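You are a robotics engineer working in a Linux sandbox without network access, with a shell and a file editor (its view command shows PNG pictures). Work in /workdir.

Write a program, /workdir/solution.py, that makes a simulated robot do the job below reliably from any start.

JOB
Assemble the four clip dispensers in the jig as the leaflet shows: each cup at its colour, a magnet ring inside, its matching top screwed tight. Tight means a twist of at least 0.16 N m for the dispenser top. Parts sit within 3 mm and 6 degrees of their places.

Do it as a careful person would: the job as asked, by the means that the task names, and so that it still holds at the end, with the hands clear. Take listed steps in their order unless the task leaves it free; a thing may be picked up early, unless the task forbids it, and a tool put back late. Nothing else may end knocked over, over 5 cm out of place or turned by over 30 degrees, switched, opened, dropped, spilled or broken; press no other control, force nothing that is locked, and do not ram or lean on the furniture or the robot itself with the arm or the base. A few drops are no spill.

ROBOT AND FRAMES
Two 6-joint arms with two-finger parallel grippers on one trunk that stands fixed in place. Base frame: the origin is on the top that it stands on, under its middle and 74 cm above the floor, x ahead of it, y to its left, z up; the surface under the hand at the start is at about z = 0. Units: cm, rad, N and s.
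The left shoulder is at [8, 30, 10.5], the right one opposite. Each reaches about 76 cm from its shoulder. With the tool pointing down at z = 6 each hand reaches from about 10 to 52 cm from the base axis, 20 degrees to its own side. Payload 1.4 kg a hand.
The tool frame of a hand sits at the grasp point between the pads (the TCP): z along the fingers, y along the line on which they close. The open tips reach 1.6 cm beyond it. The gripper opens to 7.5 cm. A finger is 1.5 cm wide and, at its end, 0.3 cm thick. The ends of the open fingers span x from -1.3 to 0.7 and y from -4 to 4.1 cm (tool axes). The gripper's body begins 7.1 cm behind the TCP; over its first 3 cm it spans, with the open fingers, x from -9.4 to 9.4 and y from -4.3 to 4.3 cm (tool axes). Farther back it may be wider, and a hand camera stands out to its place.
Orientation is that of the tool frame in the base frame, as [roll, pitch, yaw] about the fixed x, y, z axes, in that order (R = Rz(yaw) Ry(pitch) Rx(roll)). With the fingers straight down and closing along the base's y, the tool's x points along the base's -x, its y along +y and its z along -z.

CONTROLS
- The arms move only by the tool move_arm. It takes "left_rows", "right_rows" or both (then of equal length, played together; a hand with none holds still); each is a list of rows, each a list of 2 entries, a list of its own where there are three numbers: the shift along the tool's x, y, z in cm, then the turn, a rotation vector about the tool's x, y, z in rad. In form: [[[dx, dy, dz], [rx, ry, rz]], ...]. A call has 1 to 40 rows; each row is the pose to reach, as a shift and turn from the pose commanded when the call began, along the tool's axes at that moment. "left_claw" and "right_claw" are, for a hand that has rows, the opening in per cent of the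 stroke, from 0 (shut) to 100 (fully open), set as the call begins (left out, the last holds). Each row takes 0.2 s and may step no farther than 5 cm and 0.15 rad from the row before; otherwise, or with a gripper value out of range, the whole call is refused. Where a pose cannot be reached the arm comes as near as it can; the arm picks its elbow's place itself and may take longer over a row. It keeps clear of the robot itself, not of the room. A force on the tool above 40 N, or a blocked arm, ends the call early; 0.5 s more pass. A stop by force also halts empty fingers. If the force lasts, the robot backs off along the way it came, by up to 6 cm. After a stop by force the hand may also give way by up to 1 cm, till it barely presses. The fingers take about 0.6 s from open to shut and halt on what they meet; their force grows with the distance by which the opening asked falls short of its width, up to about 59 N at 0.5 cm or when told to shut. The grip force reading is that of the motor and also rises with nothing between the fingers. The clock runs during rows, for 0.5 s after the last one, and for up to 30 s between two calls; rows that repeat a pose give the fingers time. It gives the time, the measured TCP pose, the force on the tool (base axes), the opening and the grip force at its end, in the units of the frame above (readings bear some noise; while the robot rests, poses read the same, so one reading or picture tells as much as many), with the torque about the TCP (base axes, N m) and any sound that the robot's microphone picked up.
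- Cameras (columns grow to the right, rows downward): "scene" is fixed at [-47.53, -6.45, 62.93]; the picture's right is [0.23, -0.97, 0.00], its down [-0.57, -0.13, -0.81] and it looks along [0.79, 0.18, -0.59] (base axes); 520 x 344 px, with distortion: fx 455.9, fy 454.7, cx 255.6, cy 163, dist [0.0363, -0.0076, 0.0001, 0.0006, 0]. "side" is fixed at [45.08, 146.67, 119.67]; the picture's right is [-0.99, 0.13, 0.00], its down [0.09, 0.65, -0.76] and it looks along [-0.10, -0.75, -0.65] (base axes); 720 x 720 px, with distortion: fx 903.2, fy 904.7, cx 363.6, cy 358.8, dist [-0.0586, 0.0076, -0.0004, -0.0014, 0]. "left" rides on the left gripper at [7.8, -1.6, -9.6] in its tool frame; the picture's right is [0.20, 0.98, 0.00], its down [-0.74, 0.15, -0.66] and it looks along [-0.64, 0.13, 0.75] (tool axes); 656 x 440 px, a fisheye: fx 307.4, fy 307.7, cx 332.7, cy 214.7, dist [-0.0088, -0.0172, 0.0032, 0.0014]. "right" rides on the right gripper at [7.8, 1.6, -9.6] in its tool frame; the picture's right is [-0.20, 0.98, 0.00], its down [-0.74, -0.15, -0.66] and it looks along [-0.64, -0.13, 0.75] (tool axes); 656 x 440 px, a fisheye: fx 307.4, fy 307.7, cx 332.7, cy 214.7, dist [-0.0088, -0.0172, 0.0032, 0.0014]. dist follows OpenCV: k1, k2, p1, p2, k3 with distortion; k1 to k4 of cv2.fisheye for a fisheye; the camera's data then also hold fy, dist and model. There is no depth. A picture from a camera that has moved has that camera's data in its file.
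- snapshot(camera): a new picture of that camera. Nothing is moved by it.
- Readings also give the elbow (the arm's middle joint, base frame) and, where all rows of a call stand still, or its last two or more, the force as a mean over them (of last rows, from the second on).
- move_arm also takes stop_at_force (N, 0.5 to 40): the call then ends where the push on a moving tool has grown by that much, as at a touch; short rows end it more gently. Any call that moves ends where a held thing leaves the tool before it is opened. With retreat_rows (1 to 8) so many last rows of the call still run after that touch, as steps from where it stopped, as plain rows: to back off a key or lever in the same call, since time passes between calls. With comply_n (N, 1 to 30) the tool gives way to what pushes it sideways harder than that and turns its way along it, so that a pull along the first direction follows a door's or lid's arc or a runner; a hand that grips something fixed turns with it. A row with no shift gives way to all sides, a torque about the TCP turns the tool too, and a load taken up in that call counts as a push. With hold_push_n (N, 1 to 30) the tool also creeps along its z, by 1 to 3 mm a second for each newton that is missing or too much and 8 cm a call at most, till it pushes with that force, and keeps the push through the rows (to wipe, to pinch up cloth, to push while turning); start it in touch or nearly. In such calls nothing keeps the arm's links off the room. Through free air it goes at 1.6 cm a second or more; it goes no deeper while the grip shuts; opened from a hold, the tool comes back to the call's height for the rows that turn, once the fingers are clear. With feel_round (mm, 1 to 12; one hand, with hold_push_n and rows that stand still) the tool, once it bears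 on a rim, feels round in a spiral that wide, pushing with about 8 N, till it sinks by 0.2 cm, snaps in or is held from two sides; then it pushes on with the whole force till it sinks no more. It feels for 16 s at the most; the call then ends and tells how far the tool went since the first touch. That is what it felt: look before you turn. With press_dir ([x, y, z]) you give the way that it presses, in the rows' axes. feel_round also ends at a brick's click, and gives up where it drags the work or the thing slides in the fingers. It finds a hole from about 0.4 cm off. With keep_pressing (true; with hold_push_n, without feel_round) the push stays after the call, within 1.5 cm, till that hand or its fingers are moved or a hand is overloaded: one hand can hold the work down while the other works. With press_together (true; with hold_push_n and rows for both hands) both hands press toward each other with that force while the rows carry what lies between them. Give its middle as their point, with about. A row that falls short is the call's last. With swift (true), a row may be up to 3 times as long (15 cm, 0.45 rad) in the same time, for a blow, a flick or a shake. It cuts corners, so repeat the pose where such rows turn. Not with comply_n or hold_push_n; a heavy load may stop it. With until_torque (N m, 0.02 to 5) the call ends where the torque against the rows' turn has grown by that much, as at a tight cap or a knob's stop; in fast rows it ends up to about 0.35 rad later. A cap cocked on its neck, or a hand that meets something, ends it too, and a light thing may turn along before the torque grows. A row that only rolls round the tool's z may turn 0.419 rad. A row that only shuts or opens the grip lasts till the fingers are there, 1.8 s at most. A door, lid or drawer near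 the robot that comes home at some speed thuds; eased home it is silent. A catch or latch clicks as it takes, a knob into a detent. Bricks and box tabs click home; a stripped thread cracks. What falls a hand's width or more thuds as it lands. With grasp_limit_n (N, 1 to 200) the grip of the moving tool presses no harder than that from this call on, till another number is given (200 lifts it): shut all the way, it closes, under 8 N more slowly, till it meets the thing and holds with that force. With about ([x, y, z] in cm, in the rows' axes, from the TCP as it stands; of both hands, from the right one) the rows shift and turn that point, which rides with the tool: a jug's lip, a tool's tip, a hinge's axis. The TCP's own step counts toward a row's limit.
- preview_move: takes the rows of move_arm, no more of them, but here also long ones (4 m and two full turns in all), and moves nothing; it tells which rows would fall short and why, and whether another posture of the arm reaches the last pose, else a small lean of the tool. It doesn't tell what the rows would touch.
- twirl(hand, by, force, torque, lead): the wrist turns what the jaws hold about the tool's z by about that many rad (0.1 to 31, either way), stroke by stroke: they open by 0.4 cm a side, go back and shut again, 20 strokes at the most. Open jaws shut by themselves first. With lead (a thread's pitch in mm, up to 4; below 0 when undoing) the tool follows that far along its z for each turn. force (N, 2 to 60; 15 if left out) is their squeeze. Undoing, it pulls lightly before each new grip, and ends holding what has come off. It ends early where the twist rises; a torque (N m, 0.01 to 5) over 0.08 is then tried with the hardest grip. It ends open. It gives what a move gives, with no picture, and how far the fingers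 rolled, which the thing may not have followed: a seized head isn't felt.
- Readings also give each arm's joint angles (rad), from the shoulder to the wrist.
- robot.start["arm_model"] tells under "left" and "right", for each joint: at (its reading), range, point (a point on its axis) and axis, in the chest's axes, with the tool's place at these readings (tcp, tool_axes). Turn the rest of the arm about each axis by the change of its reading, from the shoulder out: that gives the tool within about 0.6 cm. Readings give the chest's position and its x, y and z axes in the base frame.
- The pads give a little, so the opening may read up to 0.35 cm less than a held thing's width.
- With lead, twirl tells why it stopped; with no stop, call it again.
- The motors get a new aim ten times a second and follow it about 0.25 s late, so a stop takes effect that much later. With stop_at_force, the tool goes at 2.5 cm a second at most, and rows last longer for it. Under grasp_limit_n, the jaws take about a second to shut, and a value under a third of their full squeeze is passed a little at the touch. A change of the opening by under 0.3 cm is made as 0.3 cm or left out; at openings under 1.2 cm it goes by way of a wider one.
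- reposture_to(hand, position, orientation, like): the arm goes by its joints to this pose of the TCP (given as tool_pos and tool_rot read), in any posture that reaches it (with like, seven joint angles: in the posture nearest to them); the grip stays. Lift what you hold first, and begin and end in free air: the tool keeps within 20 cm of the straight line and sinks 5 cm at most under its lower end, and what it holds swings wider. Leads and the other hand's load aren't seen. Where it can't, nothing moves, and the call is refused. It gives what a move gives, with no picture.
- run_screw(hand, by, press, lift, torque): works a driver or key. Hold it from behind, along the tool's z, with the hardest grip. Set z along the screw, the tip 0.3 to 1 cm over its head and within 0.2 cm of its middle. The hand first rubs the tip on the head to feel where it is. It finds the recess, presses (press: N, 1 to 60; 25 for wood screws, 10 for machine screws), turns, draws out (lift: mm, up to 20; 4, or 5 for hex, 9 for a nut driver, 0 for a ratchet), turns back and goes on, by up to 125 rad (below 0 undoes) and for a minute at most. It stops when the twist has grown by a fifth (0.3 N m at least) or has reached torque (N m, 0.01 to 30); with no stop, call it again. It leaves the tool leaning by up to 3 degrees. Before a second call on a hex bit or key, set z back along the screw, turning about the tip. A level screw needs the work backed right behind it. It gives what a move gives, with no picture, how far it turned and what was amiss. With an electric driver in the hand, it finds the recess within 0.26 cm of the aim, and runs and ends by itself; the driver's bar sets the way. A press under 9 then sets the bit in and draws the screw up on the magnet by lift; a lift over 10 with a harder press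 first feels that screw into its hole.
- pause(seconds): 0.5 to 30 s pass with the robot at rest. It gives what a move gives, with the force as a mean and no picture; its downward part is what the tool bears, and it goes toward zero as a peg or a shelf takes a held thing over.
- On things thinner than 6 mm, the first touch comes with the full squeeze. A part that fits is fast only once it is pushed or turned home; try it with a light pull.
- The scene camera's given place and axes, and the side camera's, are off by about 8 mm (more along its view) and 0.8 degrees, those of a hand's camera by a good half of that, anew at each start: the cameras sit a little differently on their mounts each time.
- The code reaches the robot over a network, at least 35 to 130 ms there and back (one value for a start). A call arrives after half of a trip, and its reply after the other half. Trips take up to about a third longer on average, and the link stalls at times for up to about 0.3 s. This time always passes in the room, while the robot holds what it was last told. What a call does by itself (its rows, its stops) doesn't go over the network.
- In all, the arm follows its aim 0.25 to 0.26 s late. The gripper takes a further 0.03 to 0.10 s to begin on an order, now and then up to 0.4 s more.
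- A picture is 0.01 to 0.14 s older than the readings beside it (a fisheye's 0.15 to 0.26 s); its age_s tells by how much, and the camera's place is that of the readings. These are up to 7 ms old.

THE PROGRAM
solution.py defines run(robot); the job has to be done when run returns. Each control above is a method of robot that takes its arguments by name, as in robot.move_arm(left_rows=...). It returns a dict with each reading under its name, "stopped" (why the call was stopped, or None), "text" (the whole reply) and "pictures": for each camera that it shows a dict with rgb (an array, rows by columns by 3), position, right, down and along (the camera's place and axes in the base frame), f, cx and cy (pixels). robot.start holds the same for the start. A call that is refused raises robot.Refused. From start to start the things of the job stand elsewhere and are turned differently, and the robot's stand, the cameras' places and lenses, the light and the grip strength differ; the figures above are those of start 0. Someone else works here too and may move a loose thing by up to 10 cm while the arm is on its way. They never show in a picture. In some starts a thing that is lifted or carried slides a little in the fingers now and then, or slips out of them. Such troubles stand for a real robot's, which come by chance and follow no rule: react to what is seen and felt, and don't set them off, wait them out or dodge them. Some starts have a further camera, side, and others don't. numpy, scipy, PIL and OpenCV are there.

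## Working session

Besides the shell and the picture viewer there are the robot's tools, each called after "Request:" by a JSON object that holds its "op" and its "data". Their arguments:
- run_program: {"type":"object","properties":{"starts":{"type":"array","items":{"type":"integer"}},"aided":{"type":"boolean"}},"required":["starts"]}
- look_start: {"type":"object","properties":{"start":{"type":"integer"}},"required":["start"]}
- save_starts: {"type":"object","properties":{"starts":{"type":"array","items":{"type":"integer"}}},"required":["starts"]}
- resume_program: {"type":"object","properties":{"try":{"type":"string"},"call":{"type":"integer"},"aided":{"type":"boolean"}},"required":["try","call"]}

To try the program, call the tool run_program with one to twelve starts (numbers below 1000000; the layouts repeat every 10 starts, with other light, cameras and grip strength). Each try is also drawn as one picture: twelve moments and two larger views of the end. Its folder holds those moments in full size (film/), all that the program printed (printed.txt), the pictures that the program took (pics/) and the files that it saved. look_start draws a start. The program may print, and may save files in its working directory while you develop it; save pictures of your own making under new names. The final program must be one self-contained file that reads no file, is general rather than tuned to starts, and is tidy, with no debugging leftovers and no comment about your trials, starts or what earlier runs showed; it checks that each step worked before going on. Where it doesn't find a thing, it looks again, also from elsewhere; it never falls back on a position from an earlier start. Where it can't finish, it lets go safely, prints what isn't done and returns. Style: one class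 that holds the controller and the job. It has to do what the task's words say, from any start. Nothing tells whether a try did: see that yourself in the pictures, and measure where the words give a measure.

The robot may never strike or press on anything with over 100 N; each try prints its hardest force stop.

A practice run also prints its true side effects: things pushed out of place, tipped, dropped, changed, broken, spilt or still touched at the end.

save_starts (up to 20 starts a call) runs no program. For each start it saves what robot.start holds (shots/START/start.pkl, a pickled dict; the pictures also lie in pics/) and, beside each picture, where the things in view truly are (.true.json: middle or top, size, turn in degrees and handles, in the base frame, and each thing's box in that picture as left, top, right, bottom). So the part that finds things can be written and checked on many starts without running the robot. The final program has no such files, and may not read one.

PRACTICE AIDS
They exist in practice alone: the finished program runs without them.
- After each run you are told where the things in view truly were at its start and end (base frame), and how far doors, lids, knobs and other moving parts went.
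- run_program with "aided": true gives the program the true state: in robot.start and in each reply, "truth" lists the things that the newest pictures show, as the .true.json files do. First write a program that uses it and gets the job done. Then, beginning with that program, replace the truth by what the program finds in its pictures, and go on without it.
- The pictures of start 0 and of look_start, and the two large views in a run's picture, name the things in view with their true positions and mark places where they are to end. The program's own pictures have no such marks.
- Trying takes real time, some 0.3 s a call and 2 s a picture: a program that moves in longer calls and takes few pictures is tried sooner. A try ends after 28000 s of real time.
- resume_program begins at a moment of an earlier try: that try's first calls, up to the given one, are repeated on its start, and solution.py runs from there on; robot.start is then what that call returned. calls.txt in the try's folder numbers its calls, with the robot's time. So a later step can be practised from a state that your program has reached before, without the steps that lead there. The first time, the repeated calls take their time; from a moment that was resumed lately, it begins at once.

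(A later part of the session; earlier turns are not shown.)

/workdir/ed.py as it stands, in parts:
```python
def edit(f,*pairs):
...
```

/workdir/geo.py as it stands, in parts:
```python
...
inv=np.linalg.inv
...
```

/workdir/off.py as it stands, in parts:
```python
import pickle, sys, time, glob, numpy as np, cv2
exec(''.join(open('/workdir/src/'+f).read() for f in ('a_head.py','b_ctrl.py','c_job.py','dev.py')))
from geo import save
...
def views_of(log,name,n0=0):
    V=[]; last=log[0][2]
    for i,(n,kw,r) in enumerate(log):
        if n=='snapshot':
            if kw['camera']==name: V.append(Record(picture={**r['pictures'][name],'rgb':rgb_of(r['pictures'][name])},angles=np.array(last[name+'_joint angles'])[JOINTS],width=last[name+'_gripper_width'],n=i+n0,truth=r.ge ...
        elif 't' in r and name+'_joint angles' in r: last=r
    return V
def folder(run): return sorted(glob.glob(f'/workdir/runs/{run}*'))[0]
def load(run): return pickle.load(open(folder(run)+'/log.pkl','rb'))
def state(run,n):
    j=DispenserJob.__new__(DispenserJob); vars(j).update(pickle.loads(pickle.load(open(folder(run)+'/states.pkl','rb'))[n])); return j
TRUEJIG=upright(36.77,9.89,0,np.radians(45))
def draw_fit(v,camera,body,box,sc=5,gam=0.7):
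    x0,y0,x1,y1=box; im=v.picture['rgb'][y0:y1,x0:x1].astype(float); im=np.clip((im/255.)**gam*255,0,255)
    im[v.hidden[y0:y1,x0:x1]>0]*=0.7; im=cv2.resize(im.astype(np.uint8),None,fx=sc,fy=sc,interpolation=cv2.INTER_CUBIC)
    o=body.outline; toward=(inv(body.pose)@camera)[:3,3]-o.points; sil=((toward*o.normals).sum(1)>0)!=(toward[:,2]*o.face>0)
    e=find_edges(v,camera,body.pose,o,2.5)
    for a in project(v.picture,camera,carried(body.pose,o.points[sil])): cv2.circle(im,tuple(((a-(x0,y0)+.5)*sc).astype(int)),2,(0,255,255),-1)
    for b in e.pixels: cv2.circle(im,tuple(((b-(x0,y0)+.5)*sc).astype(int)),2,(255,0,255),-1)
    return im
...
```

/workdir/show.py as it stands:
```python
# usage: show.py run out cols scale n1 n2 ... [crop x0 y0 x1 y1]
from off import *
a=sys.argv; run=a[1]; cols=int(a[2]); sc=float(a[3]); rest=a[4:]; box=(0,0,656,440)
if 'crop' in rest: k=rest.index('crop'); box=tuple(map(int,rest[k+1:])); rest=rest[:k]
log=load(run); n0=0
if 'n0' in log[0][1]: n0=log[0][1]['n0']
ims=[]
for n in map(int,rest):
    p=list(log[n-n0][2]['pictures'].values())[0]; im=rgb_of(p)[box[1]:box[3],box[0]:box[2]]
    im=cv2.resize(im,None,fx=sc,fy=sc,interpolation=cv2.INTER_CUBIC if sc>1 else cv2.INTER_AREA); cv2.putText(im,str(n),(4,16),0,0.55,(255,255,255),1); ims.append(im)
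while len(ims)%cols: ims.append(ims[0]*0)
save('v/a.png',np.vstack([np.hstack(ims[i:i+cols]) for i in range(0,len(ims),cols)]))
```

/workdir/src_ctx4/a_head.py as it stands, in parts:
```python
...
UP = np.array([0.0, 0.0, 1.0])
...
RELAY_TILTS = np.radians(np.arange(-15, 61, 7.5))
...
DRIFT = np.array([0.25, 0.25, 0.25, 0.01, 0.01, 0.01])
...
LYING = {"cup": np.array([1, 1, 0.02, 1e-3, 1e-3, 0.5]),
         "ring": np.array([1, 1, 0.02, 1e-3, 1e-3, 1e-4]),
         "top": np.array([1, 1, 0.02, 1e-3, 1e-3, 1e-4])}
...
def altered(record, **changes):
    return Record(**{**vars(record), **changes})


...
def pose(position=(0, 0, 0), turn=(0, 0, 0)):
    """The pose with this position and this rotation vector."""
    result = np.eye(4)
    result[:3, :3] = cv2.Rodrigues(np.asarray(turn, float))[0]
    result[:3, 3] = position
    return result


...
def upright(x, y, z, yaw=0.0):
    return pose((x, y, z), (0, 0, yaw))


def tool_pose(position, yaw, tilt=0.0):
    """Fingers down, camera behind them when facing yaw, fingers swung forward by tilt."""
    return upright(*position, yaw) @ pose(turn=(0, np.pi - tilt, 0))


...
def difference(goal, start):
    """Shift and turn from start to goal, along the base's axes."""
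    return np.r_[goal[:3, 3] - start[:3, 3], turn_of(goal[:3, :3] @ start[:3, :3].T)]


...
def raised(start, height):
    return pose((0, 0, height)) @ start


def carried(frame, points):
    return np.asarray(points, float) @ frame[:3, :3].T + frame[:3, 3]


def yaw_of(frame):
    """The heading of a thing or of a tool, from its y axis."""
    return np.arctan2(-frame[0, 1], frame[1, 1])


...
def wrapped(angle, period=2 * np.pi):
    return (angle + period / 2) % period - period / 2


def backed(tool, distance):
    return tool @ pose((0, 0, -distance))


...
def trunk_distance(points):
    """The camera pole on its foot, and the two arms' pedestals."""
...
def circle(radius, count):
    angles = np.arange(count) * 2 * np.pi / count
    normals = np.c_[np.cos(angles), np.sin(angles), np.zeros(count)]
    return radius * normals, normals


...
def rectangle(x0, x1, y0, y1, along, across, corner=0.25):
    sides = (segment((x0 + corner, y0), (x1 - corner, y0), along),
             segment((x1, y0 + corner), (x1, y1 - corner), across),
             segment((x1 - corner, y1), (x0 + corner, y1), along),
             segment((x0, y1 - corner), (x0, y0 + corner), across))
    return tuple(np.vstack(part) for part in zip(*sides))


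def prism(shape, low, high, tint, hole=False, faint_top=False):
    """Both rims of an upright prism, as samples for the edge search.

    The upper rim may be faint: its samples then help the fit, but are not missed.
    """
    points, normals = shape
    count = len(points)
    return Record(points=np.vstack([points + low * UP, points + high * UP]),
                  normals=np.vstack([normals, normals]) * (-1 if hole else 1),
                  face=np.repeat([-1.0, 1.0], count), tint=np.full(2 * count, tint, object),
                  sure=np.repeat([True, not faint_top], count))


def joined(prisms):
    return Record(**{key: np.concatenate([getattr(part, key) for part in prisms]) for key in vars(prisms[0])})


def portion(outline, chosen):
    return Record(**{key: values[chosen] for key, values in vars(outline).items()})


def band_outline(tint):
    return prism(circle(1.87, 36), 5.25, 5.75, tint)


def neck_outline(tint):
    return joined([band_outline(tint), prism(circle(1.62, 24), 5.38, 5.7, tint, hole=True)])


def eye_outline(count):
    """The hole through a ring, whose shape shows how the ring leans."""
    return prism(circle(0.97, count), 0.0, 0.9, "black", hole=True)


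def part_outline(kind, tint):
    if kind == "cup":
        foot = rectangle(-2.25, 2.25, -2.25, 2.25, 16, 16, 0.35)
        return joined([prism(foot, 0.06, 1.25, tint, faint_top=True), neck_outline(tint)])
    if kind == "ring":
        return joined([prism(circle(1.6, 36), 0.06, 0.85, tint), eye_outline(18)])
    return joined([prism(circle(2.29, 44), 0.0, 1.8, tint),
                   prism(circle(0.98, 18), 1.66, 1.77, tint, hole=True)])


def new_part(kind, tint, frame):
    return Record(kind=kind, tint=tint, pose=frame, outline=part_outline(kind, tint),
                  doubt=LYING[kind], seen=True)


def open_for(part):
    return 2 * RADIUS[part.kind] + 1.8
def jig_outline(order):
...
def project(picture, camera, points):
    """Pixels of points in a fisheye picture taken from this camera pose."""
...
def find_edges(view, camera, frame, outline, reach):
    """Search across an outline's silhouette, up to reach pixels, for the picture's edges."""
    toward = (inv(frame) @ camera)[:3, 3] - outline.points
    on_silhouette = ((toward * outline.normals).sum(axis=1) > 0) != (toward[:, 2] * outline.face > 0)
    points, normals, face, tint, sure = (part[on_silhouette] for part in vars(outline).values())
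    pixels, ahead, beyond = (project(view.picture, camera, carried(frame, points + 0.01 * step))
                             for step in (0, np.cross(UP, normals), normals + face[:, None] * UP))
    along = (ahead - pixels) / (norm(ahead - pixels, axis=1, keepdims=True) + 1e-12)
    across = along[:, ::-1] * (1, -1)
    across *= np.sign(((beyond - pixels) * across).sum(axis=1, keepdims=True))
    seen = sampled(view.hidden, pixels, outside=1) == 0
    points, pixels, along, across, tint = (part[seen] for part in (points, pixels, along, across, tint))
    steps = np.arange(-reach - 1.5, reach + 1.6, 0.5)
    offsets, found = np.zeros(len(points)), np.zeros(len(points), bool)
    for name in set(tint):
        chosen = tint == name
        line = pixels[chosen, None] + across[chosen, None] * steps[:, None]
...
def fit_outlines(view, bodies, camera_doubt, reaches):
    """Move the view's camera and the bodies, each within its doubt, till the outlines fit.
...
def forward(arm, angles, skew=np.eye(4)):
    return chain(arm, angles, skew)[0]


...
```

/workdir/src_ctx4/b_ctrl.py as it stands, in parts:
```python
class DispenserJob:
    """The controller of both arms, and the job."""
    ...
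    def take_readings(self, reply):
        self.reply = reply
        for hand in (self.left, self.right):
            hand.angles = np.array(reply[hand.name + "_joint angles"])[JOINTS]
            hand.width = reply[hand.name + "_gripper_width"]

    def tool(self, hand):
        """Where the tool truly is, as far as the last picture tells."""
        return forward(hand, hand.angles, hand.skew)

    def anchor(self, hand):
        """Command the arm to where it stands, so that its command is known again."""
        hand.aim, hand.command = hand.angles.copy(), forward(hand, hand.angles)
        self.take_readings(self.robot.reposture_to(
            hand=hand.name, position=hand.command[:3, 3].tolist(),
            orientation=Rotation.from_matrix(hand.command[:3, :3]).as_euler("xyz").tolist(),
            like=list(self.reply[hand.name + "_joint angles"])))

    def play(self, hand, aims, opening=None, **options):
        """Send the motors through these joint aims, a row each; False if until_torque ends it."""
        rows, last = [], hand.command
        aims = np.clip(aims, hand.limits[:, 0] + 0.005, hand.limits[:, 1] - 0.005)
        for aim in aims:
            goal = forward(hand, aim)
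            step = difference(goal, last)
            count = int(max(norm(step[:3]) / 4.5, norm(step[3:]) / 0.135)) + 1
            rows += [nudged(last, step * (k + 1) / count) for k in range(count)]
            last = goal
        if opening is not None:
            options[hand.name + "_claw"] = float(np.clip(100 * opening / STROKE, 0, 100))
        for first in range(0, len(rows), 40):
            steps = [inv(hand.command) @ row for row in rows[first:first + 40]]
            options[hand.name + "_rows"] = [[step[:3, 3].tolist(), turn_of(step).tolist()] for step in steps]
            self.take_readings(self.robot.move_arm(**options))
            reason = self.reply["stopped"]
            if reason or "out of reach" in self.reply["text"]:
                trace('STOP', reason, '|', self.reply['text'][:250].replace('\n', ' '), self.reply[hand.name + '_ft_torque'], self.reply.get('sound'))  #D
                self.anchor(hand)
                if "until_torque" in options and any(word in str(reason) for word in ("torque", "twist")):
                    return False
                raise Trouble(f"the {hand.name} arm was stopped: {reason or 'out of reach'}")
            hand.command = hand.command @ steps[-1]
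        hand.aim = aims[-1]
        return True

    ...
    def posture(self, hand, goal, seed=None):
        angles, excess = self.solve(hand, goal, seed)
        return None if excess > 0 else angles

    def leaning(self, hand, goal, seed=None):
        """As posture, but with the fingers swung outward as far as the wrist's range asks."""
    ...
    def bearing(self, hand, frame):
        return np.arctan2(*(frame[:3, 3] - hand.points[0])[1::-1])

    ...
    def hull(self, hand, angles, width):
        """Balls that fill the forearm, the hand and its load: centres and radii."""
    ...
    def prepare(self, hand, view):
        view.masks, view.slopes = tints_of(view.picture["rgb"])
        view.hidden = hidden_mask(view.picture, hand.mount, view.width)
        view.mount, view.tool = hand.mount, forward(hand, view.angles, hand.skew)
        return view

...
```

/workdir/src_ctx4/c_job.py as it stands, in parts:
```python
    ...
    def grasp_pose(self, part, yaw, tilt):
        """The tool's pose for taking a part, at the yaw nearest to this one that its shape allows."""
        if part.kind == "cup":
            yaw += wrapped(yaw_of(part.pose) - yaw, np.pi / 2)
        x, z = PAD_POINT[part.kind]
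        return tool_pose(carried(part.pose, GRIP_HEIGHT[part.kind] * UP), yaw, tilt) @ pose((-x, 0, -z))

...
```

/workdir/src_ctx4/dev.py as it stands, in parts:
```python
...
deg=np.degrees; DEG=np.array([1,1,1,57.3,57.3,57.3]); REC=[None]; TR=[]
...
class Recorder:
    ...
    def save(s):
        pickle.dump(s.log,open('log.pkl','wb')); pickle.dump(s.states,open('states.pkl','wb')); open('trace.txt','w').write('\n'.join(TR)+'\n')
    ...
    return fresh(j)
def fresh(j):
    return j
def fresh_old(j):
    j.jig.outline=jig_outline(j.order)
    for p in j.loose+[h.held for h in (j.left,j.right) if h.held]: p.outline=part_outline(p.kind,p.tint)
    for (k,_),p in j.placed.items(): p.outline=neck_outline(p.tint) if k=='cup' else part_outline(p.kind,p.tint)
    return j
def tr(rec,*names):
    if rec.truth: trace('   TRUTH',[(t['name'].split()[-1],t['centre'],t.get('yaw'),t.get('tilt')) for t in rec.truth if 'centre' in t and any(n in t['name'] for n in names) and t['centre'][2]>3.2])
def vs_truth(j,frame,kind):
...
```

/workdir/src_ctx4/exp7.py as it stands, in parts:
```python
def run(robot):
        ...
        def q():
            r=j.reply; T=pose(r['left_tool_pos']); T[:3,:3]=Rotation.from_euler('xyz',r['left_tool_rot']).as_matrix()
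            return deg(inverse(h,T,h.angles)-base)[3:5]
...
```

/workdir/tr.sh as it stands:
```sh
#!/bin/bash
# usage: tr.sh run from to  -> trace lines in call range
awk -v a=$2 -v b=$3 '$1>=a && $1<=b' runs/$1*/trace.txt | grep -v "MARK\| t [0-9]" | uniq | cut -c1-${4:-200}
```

View /workdir/v/a.png

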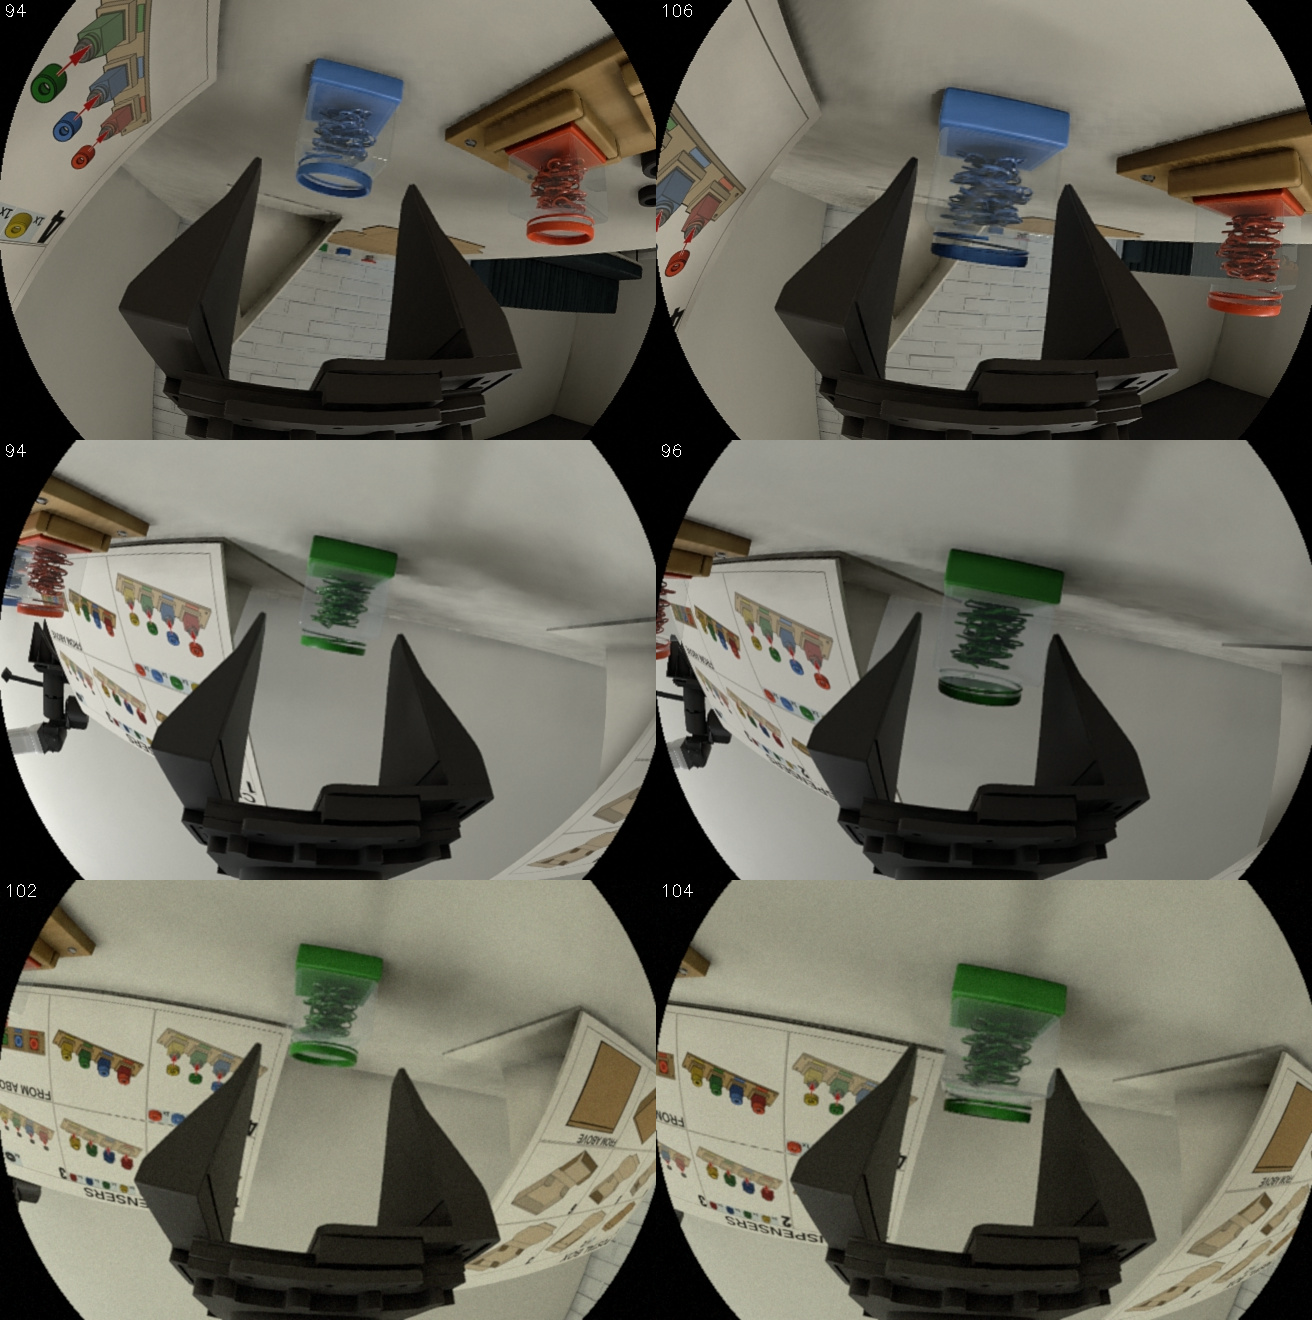

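```bash
cd /workdir && ./tr.sh 019_start7 54 72 150; python3 show.py 019_start7 3 1.0 62 64 67 crop 150 0 520 330; grep -h "  load " runs/019_start[1458]/trace.txt | awk '{m=$4; b=int(m*10); h[b]++} END{for(b=0;b<=10;b++) printf "%d:%d ",b,h[b]}'
```

```text
55   look 21 cg88/0.96 cb62/0.82 [ 0.19  0.15  0.18 -0.33 -0.18  0.27]
57   look 23 cb62/0.82 cg52/0.57 [-0.03  0.09  0.    0.03 -0.09  0.13]
57  line_up 0 miss [ 0.12  0.05 -0.02  0.02 -0.18 -0.16] h 0.86 rest tilt 0.19 [ 0.    1.08  0.   -0.31  0.16 -0.2 ]
59   look 22 cb67/0.88 cg52/0.57 [-0.    0.04 -0.07  0.02 -0.14  0.02]
59  at grasp [ 0.09  0.05 -0.2   0.01  0.15  0.57]
60  closed 4.35 27.70
62   load 55 0.80 [ 0.06  0.07 -0.01 -0.42  0.13 -0.47]
62   look 22 cg40/0.93 [ 0.04  0.01  0.03  0.03 -0.05  0.05]
62      held [0.64 0.07 3.78] true-est [0.06 0.01 0.  ] tilt 0
62    TRUTH c[46.3,19.4,3.8]/0 c[54.3,27.1,4.6]/0 c[27.2,0.4,3.8]/0
62  suits -0.03 0.21 8.39
62 SET DOWN [46.94 34.4 ]
62 travel left [46.62 34.2   5.32] 19 short -0.50 zmax 6.39
64   load 7 0.11 [-0.47  0.15  0.1   0.36 -6.98 -0.34]
64 TROUBLE the cup is not seen in the fingers
64    TRUTH c[46.3,19.4,3.8]/0 c[27.2,0.4,3.8]/0
67   load 5 0.08 [-0.4   0.16 -0.22  1.68 -9.15 -0.86]
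67 TROUBLE the cup is not seen in the fingers
67    TRUTH c[46.3,19.4,3.8]/0 c[46.3,33.6,4.8]/1 c[27.2,0.4,3.8]/0
70   load 5 0.08 [-0.45  0.15  0.07  0.53 -6.98 -0.52]
70 TROUBLE the cup is not seen in the fingers
70    TRUTH c[46.3,19.4,3.8]/0 c[46.5,33.6,7.0]/1 c[27.2,0.4,3.8]/0
0:47 1:0 2:0 3:0 4:4 5:9 6:30 7:83 8:99 9:30 10:0 
```

View /workdir/v/a.png

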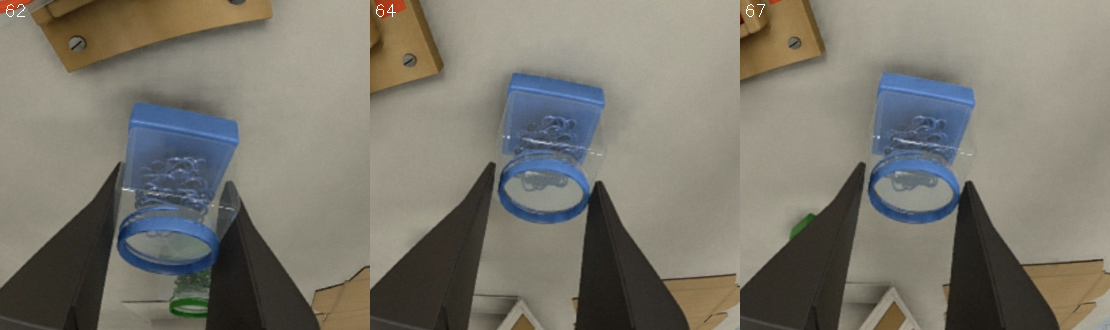

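```bash
cd /workdir && for s in 0 1 2 3 4 5 6 7 8 9; do echo -n "s$s: "; grep -h "  load " runs/019_start$s/trace.txt | awk '$4<0.55{printf "%s(%s) ",$1,$4}' | cut -c1-110; echo; done; grep -h "TROUBLE" runs/019_start[145689]/trace.txt | cut -d' ' -f3- | cut -c1-110 | sort | uniq -c | sort -rn | head -20
```

```text
s0: 52(0.53) 

s1: 100(0.49) 102(0.46) 122(0.54) 

s2: 53(0.54) 461(0.46) 

s3: 129(0.27) 132(0.30) 135(0.28) 138(0.28) 141(0.29) 144(0.27) 147(0.25) 150(0.26) 153(0.25) 156(0.28) 159(0.27) 

s4: 
s5: 
s6: 187(0.32) 189(0.36) 361(0.47) 

s7: 64(0.11) 67(0.08) 70(0.08) 73(0.08) 76(0.10) 79(0.10) 82(0.06) 85(0.10) 88(0.10) 91(0.10) 94(0.08) 97(0.10) 10

s8: 87(0.52) 104(0.41) 106(0.48) 128(0.52) 

s9: 
    148 the left arm was stopped: out of reach
     69 it found no way there; nothing moved
     52 the left arm does not reach
     10 the left arm has no free way
      9 the cup is not between the fingers
      3 the cup is no longer where it was
      2 the cup rests on the pocket's rim
      1 the top is no longer where it was
      1 the ring is no longer where it was
      1 the left arm was stopped: stopped in row 20 (left hand): the held thing left the tool; the commanded pose is n
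      1 something is in the way of the cup
```

```bash
cd /workdir
python3 - <<'E'
from ed import edit
edit('a_head.py',
('def prism(', 'def joined('), '''def rounded_square(half, radius):
    normals = np.repeat(circle(1, 16)[1].reshape(4, 4, 3), (1, 1, 1, 1), axis=1)
    normals = carried(upright(0, 0, 0, np.pi / 16), normals.reshape(-1, 3))
    return np.sign(normals) * (half - radius) + radius * normals, normals


def samples(points, sides, faces, tint, sure=True, depth=0.0):
    """Points on edges, each between two faces with these normals; depth is a hole's, over its width."""
    count = len(points)
    return Record(points=points, sides=sides, faces=np.broadcast_to(faces, points.shape),
                  tint=np.full(count, tint, object), sure=np.full(count, sure), depth=np.full(count, depth))


def prism(shape, low, high, tint, faint_top=False):
    """Both rims of an upright prism. A faint upper rim helps the fit, but is not missed."""
    points, normals = shape
    return joined([samples(points + low * UP, normals, -UP, tint),
                   samples(points + high * UP, normals, UP, tint, not faint_top)])


def flanks(shape, heights, tint):
    """The upright edges between the facets of a convex prism."""
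    points, normals = shape
    before, after = (normals + np.roll(normals, shift, axis=0) for shift in (1, -1))
    return joined([samples(points + height * UP, before, after, tint) for height in heights])


def hole(radius, count, low, high, tint):
    points, normals = circle(radius, count)
    return joined([samples(points + height * UP, -normals, face, tint, depth=(high - low) / (2 * radius))
                   for height, face in ((low, -UP), (high, UP))])


''',
('def band_outline(', 'def new_part('), '''def band_outline(tint):
    return joined([prism(circle(1.87, 36), 5.25, 5.75, tint), flanks(circle(1.87, 36), [5.5], tint)])


def neck_outline(tint):
    return joined([band_outline(tint), hole(1.62, 24, 5.38, 5.7, tint)])


def eye_outline(count):
    """The hole through a ring, whose shape shows how the ring leans."""
    return hole(0.97, count, 0.0, 0.9, "black")


def part_outline(kind, tint):
    if kind == "cup":
        foot = rectangle(-2.25, 2.25, -2.25, 2.25, 16, 16, 0.35)
        return joined([prism(foot, 0.06, 1.25, tint, faint_top=True), neck_outline(tint),
                       flanks(rounded_square(2.265, CORNER[0]), np.linspace(0.25, 1.05, 5), tint)])
    if kind == "ring":
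        return joined([prism(circle(1.6, 36), 0.06, 0.85, tint), eye_outline(18),
                       flanks(circle(1.6, 36), [0.3, 0.6], tint)])
    return joined([prism(circle(2.29, 44), 0.0, 1.8, tint), hole(0.98, 18, 1.66, 1.77, tint),
                   flanks(circle(2.29, 44), [0.4, 0.9, 1.4], tint)])


CORNER = [0.25]


''',
('    toward = (inv(frame) @ camera)', '    along = (ahead'), '''    toward = (inv(frame) @ camera)[:3, 3] - outline.points
    to_side, to_face = ((toward * normals).sum(axis=1) for normals in (outline.sides, outline.faces))
    open_to_view = abs(to_side * to_face) >= outline.depth * (toward[:, :2] ** 2).sum(axis=1)
    points, sides, faces, tint, sure, _ = vars(portion(outline, (to_side * to_face < 0) & open_to_view)).values()
    pixels, ahead, beyond = (project(view.picture, camera, carried(frame, points + 0.01 * step))
                             for step in (0, np.cross(faces, sides), sides + faces))
''',
'''    normals = np.repeat(circle(1, 16)[1].reshape(4, 4, 3), (1, 1, 1, 1), axis=1)
    normals = carried(upright(0, 0, 0, np.pi / 16), normals.reshape(-1, 3))
''','''    normals = carried(upright(0, 0, 0, np.pi / 16), circle(1, 16)[1])
''')
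edit('dev.py','''def fresh(j):
    return j
def fresh_old(j):
    j.jig.outline=jig_outline(j.order)
    for p in j.loose+[h.held for h in (j.left,j.right) if h.held]: p.outline=part_outline(p.kind,p.tint)
    for (k,_),p in j.placed.items(): p.outline=neck_outline(p.tint) if k=='cup' else part_outline(p.kind,p.tint)
    return j
''','''def fresh(j):
    if hasattr(j.jig.outline,'faces'): return j
    j.jig.outline=jig_outline(j.order)
    for p in j.loose+[h.held for h in (j.left,j.right) if h.held]: p.outline=part_outline(p.kind,p.tint); p.trust=0.8
    for (k,s),p in j.placed.items(): p.trust=0.8; p.outline={'cup':band_outline(p.tint) if ('ring',s) in j.placed else neck_outline(p.tint),'ring':eye_outline(30),'top':part_outline('top',p.tint)}[k]
    for h in (j.left,j.right): h.trusted=h.skew
    j.failed=[]
    return j
''')
E
cat > t40.py <<'E'
from off import *
cases=[('019_start0',92,[94,106]),('019_start2',92,[94,96]),('019_start6',100,[102,104]),('019_start3',101,[103,108])]
ims=[]
for run,n,ns in cases:
    V={v.n:v for v in views_of(load(run),'left')}
    j=fresh(state(run,n)); h=j.left
    for k in ns:
        if k not in V: print('no',k); continue
        v=j.prepare(h,V[k]); cup=[p for p in j.loose if p.kind=='cup'][0]
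        out=[]
        for rc in (0.1,0.2,0.3,0.45):
            CORNER[0]=rc; c=altered(cup,outline=part_outline('cup',cup.tint),doubt=LYING['cup']); tool=fit_outlines(v,[c],DRIFT,(14,9,5,3,2.5)); out.append(f'{c.hits}/{c.match:.2f}')
        CORNER[0]=0.25; c=altered(cup,outline=part_outline('cup',cup.tint),doubt=LYING['cup']); tool=fit_outlines(v,[c],DRIFT,(14,9,5,3,2.5))
        t=[t for t in v.truth if 'dispenser cup' in t['name']]; T=TRUEJIG@inv(j.jig.pose); p=(T@c.pose)[:2,3]; t=min(t,key=lambda t:norm(t['centre'][:2]-p))
        print(run,k,out,'err',p-t['centre'][:2],deg(wrapped(yaw_of(T@c.pose)-np.radians(t['yaw']),np.pi/2)).round(1),'cam',difference(tool,v.tool)*DEG)
        ims.append(draw_fit(v,tool@v.mount,c,(250,40,440,290),2))
while len(ims)%4: ims.append(ims[0]*0)
save('v/a.png',np.vstack([np.hstack(ims[i:i+4]) for i in range(0,len(ims),4)]))
E
python3 t40.py
```

```text
019_start0 94 ['79/0.95', '77/0.93', '76/0.92', '68/0.82'] err [-0.09 -0.24] 0.1 cam [ 0.01  0.02 -0.47  0.27 -0.02  0.  ]Traceback (most recent call last):
  File "/workdir/t40.py", line 16, in <module>
    ims.append(draw_fit(v,tool@v.mount,c,(250,40,440,290),2))
               ~~~~~~~~^^^^^^^^^^^^^^^^^^^^^^^^^^^^^^^^^^^^^
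  File "/workdir/off.py", line 22, in draw_fit
    o=body.outline; toward=(inv(body.pose)@camera)[:3,3]-o.points; sil=((toward*o.normals).sum(1)>0)!=(toward[:,2]*o.face>0)
                                                                                ^^^^^^^^^
AttributeError: 'types.SimpleNamespace' object has no attribute 'normals'
```

View /workdir/v/a.png

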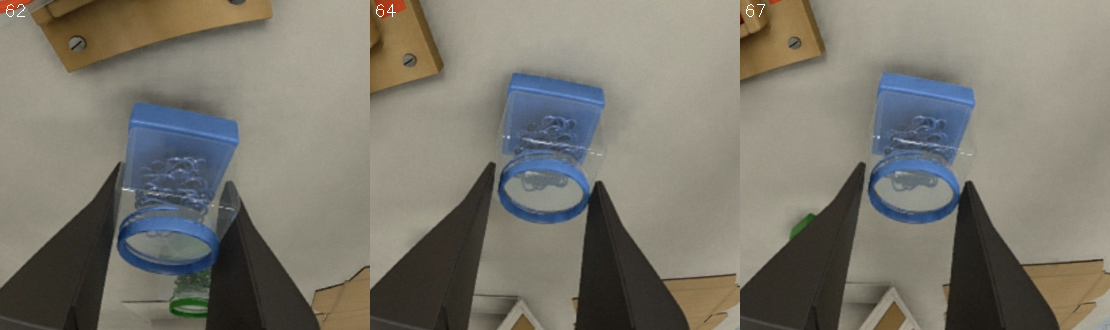

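```bash
cd /workdir && sed -i 's/sil=((toward\*o.normals).sum(1)>0)!=(toward\[:,2\]\*o.face>0)/a_,b_=(toward*o.sides).sum(1),(toward*o.faces).sum(1); sil=(a_*b_<0)\&(abs(a_*b_)>=o.depth*(toward[:,:2]**2).sum(1))/' off.py && sed -i 's/CORNER\[0\]=0.25/CORNER[0]=0.15/' t40.py && python3 t40.py
```

```text
019_start0 94 ['79/0.95', '77/0.93', '76/0.92', '68/0.82'] err [-0.09 -0.24] 0.3 cam [ 0.    0.02 -0.46  0.26 -0.01  0.  ]
019_start0 106 ['44/0.69', '42/0.66', '41/0.64', '23/0.36'] err [-0.05 -0.34] 1.1 cam [ 0.    0.02 -0.43  0.5  -0.82 -0.  ]
019_start2 94 ['56/0.72', '56/0.72', '56/0.72', '52/0.67'] err [0.22 0.11] -0.1 cam [-0.02 -0.01 -0.41  0.08  0.07 -0.01]
019_start2 96 ['48/0.50', '47/0.49', '47/0.48', '42/0.44'] err [-0.03  0.17] -2.0 cam [-0.   -0.01 -0.43 -0.34 -0.17  0.  ]
019_start6 102 ['55/0.70', '54/0.68', '57/0.72', '55/0.69'] err [-0.02 -0.41] 2.0 cam [-0.01  0.01  0.29 -0.7  -0.36 -0.  ]
019_start6 104 ['44/0.69', '42/0.66', '25/0.42', '31/0.48'] err [ 0.11 -0.38] 1.5 cam [-0.01  0.01  0.39  0.03 -0.13 -0.  ]
no 103
019_start3 108 ['31/0.48', '33/0.52', '30/0.47', '37/0.52'] err [ 0.01 -0.44] 1.1 cam [-0.03  0.03  0.7   1.07  0.81  0.  ]
```

View /workdir/v/a.png

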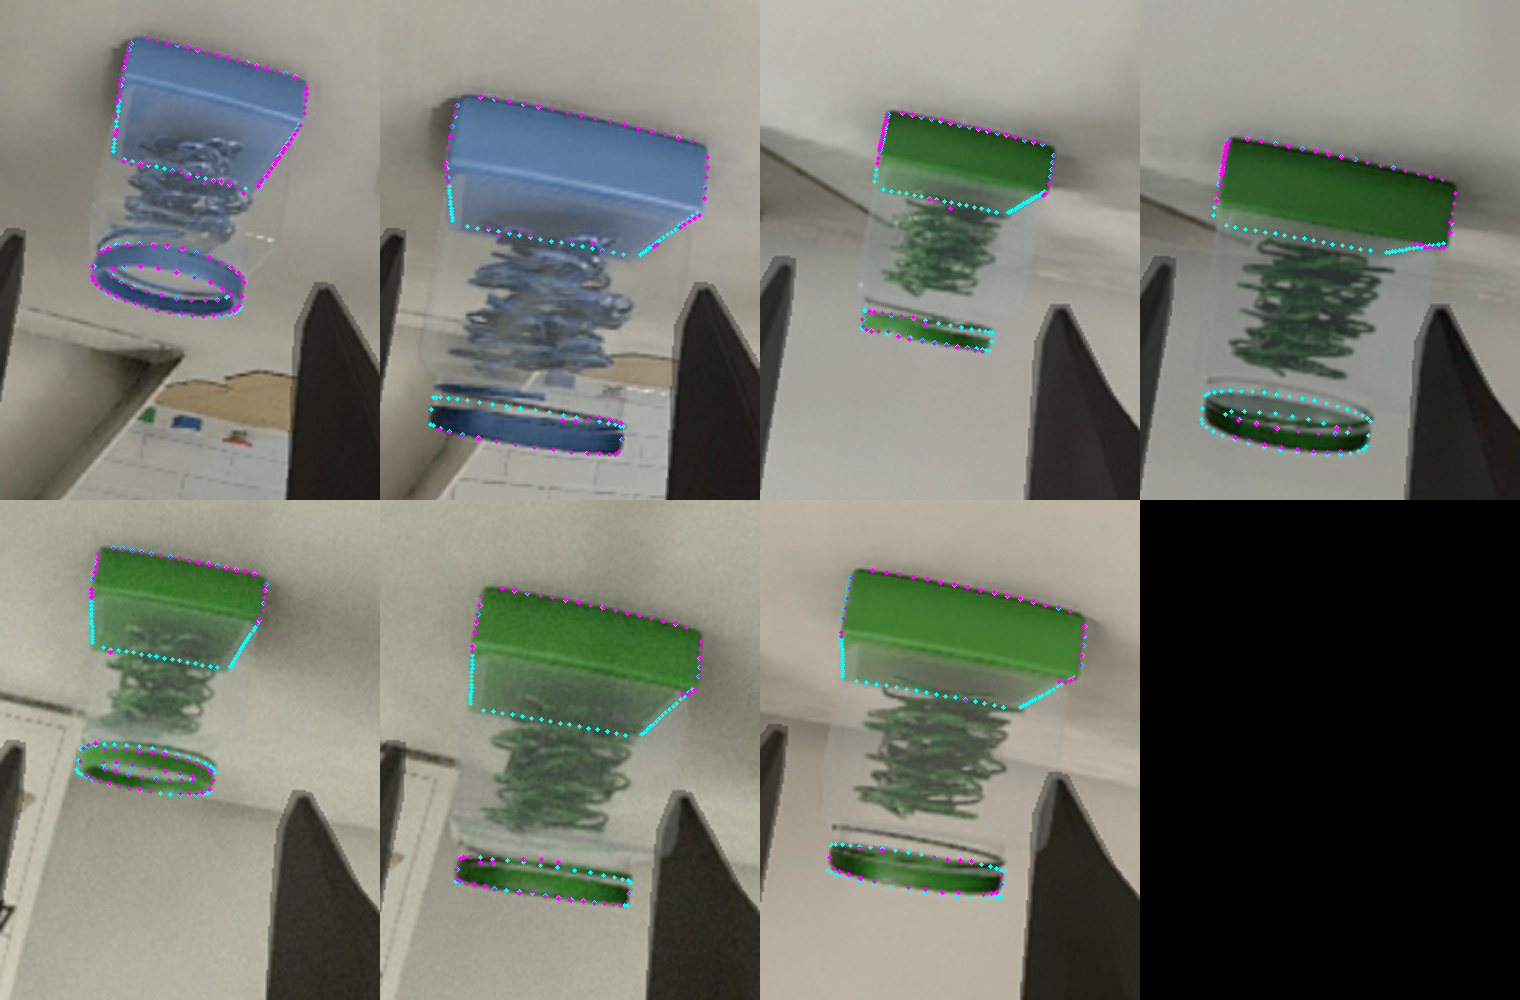

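```bash
cd /workdir && cat > t41.py <<'E'
from off import *
for s in range(10):
    run=f'019_start{s}'; log=load(run); st=pickle.load(open(folder(run)+'/states.pkl','rb')); seen=[]
    for i,(n,kw,r) in enumerate(log):
        if n=='move_arm' and ('would meet' in r['text'] or 'out of reach' in r['text']):
            p=np.array(r['left_tool_pos'])
            if any(norm(p-q)<1.5 for q in seen): continue
            seen.append(p); j=state(run,max(k for k in st if k<i)); j.take_readings(r); h=j.left; h.skew=np.eye(4)
            pts,rad=j.hull(h,h.angles,h.width); c,sz=j.hull(j.right,j.right.angles,7.5); t=trunk_distance(pts)-rad; o=(cdist(pts,c)-sz).min(1)-rad
            k=r['text'].find('would meet')
            print(s,i,p,'yaw',round(deg(yaw_of(j.tool(h)))),'trunk',t.min().round(1),pts[t.argmin()].round(1),'other',o.min().round(1),'|',r['text'][max(k-60,0):k+50].replace('\n',' ') if k>0 else r['text'][:160])
            if len(seen)>2: break
E
python3 t41.py
```

```text
0 552 [  9.63 -16.85   4.16] yaw -100 trunk 3.2 [  6.3 -17.5   3. ] other 9.3 | ch, approached as far as the arm can: row 5 (row 5: the arm would meet the robot's body; short by 0.5 cm and 0
4 307 [ 15.51 -15.98   8.37] yaw -78 trunk 6.2 [ 11.  -21.4  17.8] other 4.6 | , approached as far as the arm can: row 40 (row 40: the arm would meet the other arm; short by 0.8 cm and 0.0 
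4 479 [ 16.07 -14.76  11.44] yaw -79 trunk 8.8 [ 11.9 -17.8  16.2] other 4.0 | ch, approached as far as the arm can: row 2 (row 2: the arm would meet the other arm; short by 0.7 cm and 0.0 
4 483 [ 16.03 -13.99  14.43] yaw -78 trunk 10.5 [ 12.8 -16.2  15.1] other 4.4 | ch, approached as far as the arm can: row 4 (row 4: the arm would meet the other arm; short by 0.5 cm and 0.0 
8 372 [ 10.23 -17.27   3.48] yaw -114 trunk 3.3 [  6.8 -17.1   2.4] other 7.8 | ch, approached as far as the arm can: row 5 (row 5: the arm would meet the robot's body; short by 1.0 cm and 0
9 369 [ 16.4  -15.12  14.89] yaw -79 trunk 9.6 [ 12.2 -18.6  19.3] other 3.9 | ch, approached as far as the arm can: row 3 (row 3: the arm would meet the other arm; short by 1.7 cm and 0.03
```

```bash
cd /workdir && cat > src/exp8.py <<'E'
def run(robot):
    j=DispenserJob(robot); rng=np.random.default_rng(int(abs(robot.start['right_tool_pos'][0])*1000+robot.start['left_wrist_force'][0]*100+robot.start['left_ft_torque'][0]*1000+500)); out=[]
    j.anchor(j.right); j.anchor(j.left)
    while len(out)<450:
        h=j.right if rng.random()<0.5 else j.left
        p=new_part('top','red',upright(rng.uniform(2,26),rng.uniform(-32,32),0))
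        if trunk_distance(p.pose[None,:3,3])[0]<2.5: continue
        g=j.grasp_pose(p,j.bearing(h,p.pose)+rng.uniform(-1.8,1.8),rng.choice(RELAY_TILTS[:6])); g=backed(g,rng.choice([0,0,5]))
        a=j.posture(h,g)
        if a is None: continue
        pts,rad=j.hull(h,a,6.4); t=(trunk_distance(pts)-rad).min()
        if not 0.3<t<6: continue
        mid=j.leaning(h,tool_pose((28,h.side*12,16),yaw_of(g) if abs(yaw_of(g))<1.3 else 0))
        rows=[forward(h,mid)] if mid is not None else []
        rows+=[raised(g,4),g]
        steps=[inv(h.command)@r for r in rows]
        try: r=robot.preview_move(**{h.name+'_rows':[[s[:3,3].tolist(),Rotation.from_matrix(s[:3,:3]).as_rotvec().tolist()] for s in steps]}); txt=r['text']
        except robot.Refused as e: txt='REF '+str(e)
        out.append((h.name,a,g,t,len(rows),txt))
    pickle.dump(out,open('prev.pkl','wb'))
E
./mk exp8
```

```text
(no output)
```

Request:
{"op": "run_program", "data": {"starts": [0,1]}}

```text
start 0: the program ran to its end; ended at 47 s after 452 calls; force stops 0; side effects: none; picture: runs/020_start0/film.png
truly, at the start (base frame, cm): dispenser cup middle [54.8, 43.9, 2.9], turned -146.0 degrees; magnet ring middle [33.9, 27.8, 0.5], turned -45.0 degrees; dispenser cup middle [57.8, 16.5, 2.9], turned -124.0 degrees; magnet ring middle [36.9, 21.8, 0.5], turned -67.0 degrees; dispenser cup middle [54.1, 28.0, 2.9], turned -101.0 degrees; magnet ring middle [32.5, 17.2, 0.5], turned -36.0 degrees; dispenser cup middle [51.4, 37.3, 2.9], turned -143.0 degrees; magnet ring middle [26.3, 11.0, 0.5], turned -23.0 degrees; dispenser top middle [9.4, -17.6, 1.0], turned -80.0 degrees; dispenser top middle [15.2, 11.4, 1.0], turned -75.0 degrees; dispenser top middle [13.4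, -2.5, 1.0], turned -46.0 degrees; dispenser top middle [19.4, -7.2, 1.0], turned -23.0 degrees; leaflet middle [56.6, -8.8, 13.3], turned -136.0 degrees; postal box lid flap middle [55.8, 58.6, 0.2], turned to 0.0 degrees (shut 90.0, open 0.0); postal box left lid wing middle [69.4, 56.9, 0.2], turned to 0.0 degrees (shut 90.0, open 0.0); postal box lid middle [61.9, 64.7, 0.2], turned to 0.0 degrees (shut 90.0, open 0.0)
truly, at the end (base frame, cm): dispenser cup middle [54.8, 43.9, 2.9], turned -146.0 degrees; magnet ring middle [33.9, 27.8, 0.5], turned -45.0 degrees; dispenser cup middle [57.8, 16.5, 2.9], turned -124.0 degrees; magnet ring middle [36.9, 21.8, 0.5], turned -67.0 degrees; dispenser cup middle [54.1, 28.0, 2.9], turned -101.0 degrees; magnet ring middle [32.5, 17.2, 0.5], turned -36.0 degrees; dispenser cup middle [51.4, 37.3, 2.9], turned -143.0 degrees; magnet ring middle [26.3, 11.0, 0.5], turned -23.0 degrees; dispenser top middle [9.4, -17.6, 1.0], turned -80.0 degrees; dispenser top middle [15.2, 11.4, 1.0], turned -75.0 degrees; dispenser top middle [13.4, -2.5, 1.0], turned -46.0 degrees; dispenser top middle [19.4, -7.2, 1.0], turned -23.0 degrees; leaflet middle [56.6, -8.8, 13.3], turned -136.0 degrees; postal box lid flap middle [55.8, 58.6, 0.2], turned to 0.0 degrees (shut 90.0, open 0.0); postal box left lid wing middle [69.4, 56.9, 0.2], turned to 0.0 degrees (shut 90.0, open 0.0); postal box lid middle [61.9, 64.7, 0.2], turned to 0.0 degrees (shut 90.0, open 0.0)
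truly, parts that move: postal box lid flap turns from 90 (shut) to 0 (open) degrees: 0 at the start, 0 to 0 on the way, 0 at the end; postal box left lid wing turns from 90 (shut) to 0 (open) degrees: 0 at the start, 0 to 0 on the way, 0 at the end; postal box lid turns from 90 (shut) to 0 (open) degrees: 0 at the start, 0 to 0 on the way, 0 at the end

start 1: the program ran to its end; ended at 46 s after 452 calls; force stops 0; side effects: none; picture: runs/020_start1/film.png
truly, at the start (base frame, cm): dispenser cup middle [45.2, 40.4, 2.9], turned -113.0 degrees; magnet ring middle [25.8, 29.9, 0.5], turned -57.0 degrees; dispenser cup middle [54.6, 15.8, 2.9], turned -147.0 degrees; magnet ring middle [31.5, 21.4, 0.5], turned -76.0 degrees; dispenser cup middle [64.3, 37.3, 2.9], turned -154.0 degrees; magnet ring middle [28.5, 16.1, 0.5], turned -60.0 degrees; dispenser cup middle [51.7, 28.4, 2.9], turned -124.0 degrees; magnet ring middle [19.4, 3.0, 0.5], turned -23.0 degrees; dispenser top middle [25.3, -17.3, 1.0], turned -12.0 degrees; dispenser top middle [12.4, 0.4, 1.0], turned -32.0 degrees; dispenser top middle [18.8, -5.9, 1.0], turned -69.0 degrees; dispenser top middle [8.1, -9.8, 1.0], turned -39.0 degrees; postal box lid flap middle [55.8, 58.6, 0.2], turned to 0.0 degrees (shut 90.0, open 0.0); leaflet middle [58.0, -4.2, 13.3], turned -139.0 degrees; postal box left lid wing middle [69.4, 56.9, 0.2], turned to 0.0 degrees (shut 90.0, open 0.0); postal box lid middle [61.9, 64.7, 0.2], turned to 0.0 degrees (shut 90.0, open 0.0)
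truly, at the end (base frame, cm): dispenser cup middle [45.2, 40.4, 2.9], turned -113.0 degrees; magnet ring middle [25.8, 29.9, 0.5], turned -57.0 degrees; dispenser cup middle [54.6, 15.8, 2.9], turned -147.0 degrees; magnet ring middle [31.5, 21.4, 0.5], turned -76.0 degrees; dispenser cup middle [64.3, 37.3, 2.9], turned -154.0 degrees; magnet ring middle [28.5, 16.1, 0.5], turned -60.0 degrees; dispenser cup middle [51.7, 28.4, 2.9], turned -124.0 degrees; magnet ring middle [19.4, 3.0, 0.5], turned -23.0 degrees; dispenser top middle [25.3, -17.3, 1.0], turned -12.0 degrees; dispenser top middle [12.4, 0.4, 1.0], turned -32.0 degrees; dispenser top middle [18.8, -5.9, 1.0], turned -69.0 degrees; dispenser top middle [8.1, -9.8, 1.0], turned -39.0 degrees; postal box lid flap middle [55.8, 58.6, 0.2], turned to 0.0 degrees (shut 90.0, open 0.0); leaflet middle [58.0, -4.2, 13.3], turned -139.0 degrees; postal box left lid wing middle [69.4, 56.9, 0.2], turned to 0.0 degrees (shut 90.0, open 0.0); postal box lid middle [61.9, 64.7, 0.2], turned to 0.0 degrees (shut 90.0, open 0.0)
truly, parts that move: postal box lid flap turns from 90 (shut) to 0 (open) degrees: 0 at the start, 0 to 0 on the way, 0 at the end; postal box left lid wing turns from 90 (shut) to 0 (open) degrees: 0 at the start, 0 to 0 on the way, 0 at the end; postal box lid turns from 90 (shut) to 0 (open) degrees: 0 at the start, 0 to 0 on the way, 0 at the end
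```

```bash
cd /workdir && cat > t42.py <<'E'
from off import *
import re, collections
import matplotlib; matplotlib.use('Agg'); import matplotlib.pyplot as plt
D=[]
for s in (0,1): D+=pickle.load(open(f'runs/020_start{s}/prev.pkl','rb'))
print(collections.Counter(re.sub(r'[-\d.]+','#',d[5])[:230] for d in D).most_common(7))
E
python3 t42.py 2>&1 | cut -c1-2200
```

```text
Traceback (most recent call last):
  File "/workdir/t42.py", line 3, in <module>
    import matplotlib; matplotlib.use('Agg'); import matplotlib.pyplot as plt
    ^^^^^^^^^^^^^^^^^
ModuleNotFoundError: No module named 'matplotlib'
```

```bash
cd /workdir && sed -i '/matplotlib/d' t42.py && python3 t42.py 2>&1 | cut -c1-2200
```

```text
[('every row is in reach', 675), ("left hand would fall short: row # (row #: the arm would meet the robot's body; short by # cm and # rad; no clear posture reaches the last pose from here; it does with the tool turned by [#, #, #] rad about the base axes)", 55), ("right hand would fall short: row # (row #: the arm would meet the robot's body; short by # cm and # rad; no clear posture reaches the last pose from here; it does with the tool turned by [#, #, #] rad about the base axes)", 28), ('left hand would fall short: row # (row #: joint # at its end (# is at the shoulder); short by # cm and # rad; another posture of the arm reaches the last pose)', 13), ("right hand would fall short: row #, # (row #: the arm would meet the robot's body; short by # cm and # rad; no clear posture reaches the last pose from here; it does with the tool turned by [#, #, #] rad about the base axes)", 13), ("left hand would fall short: row #, # (row #: the arm would meet the robot's body; short by # cm and # rad; no clear posture reaches the last pose from here; it does with the tool turned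 by [#, #, #] rad about the base axes)", 13), ('right hand would fall short: row #, # (row #: the arm would meet the other arm; short by # cm and # rad; no clear posture reaches the last pose from here; it does with the tool turned by [#, #, #] rad about the base axes)', 13)]
```

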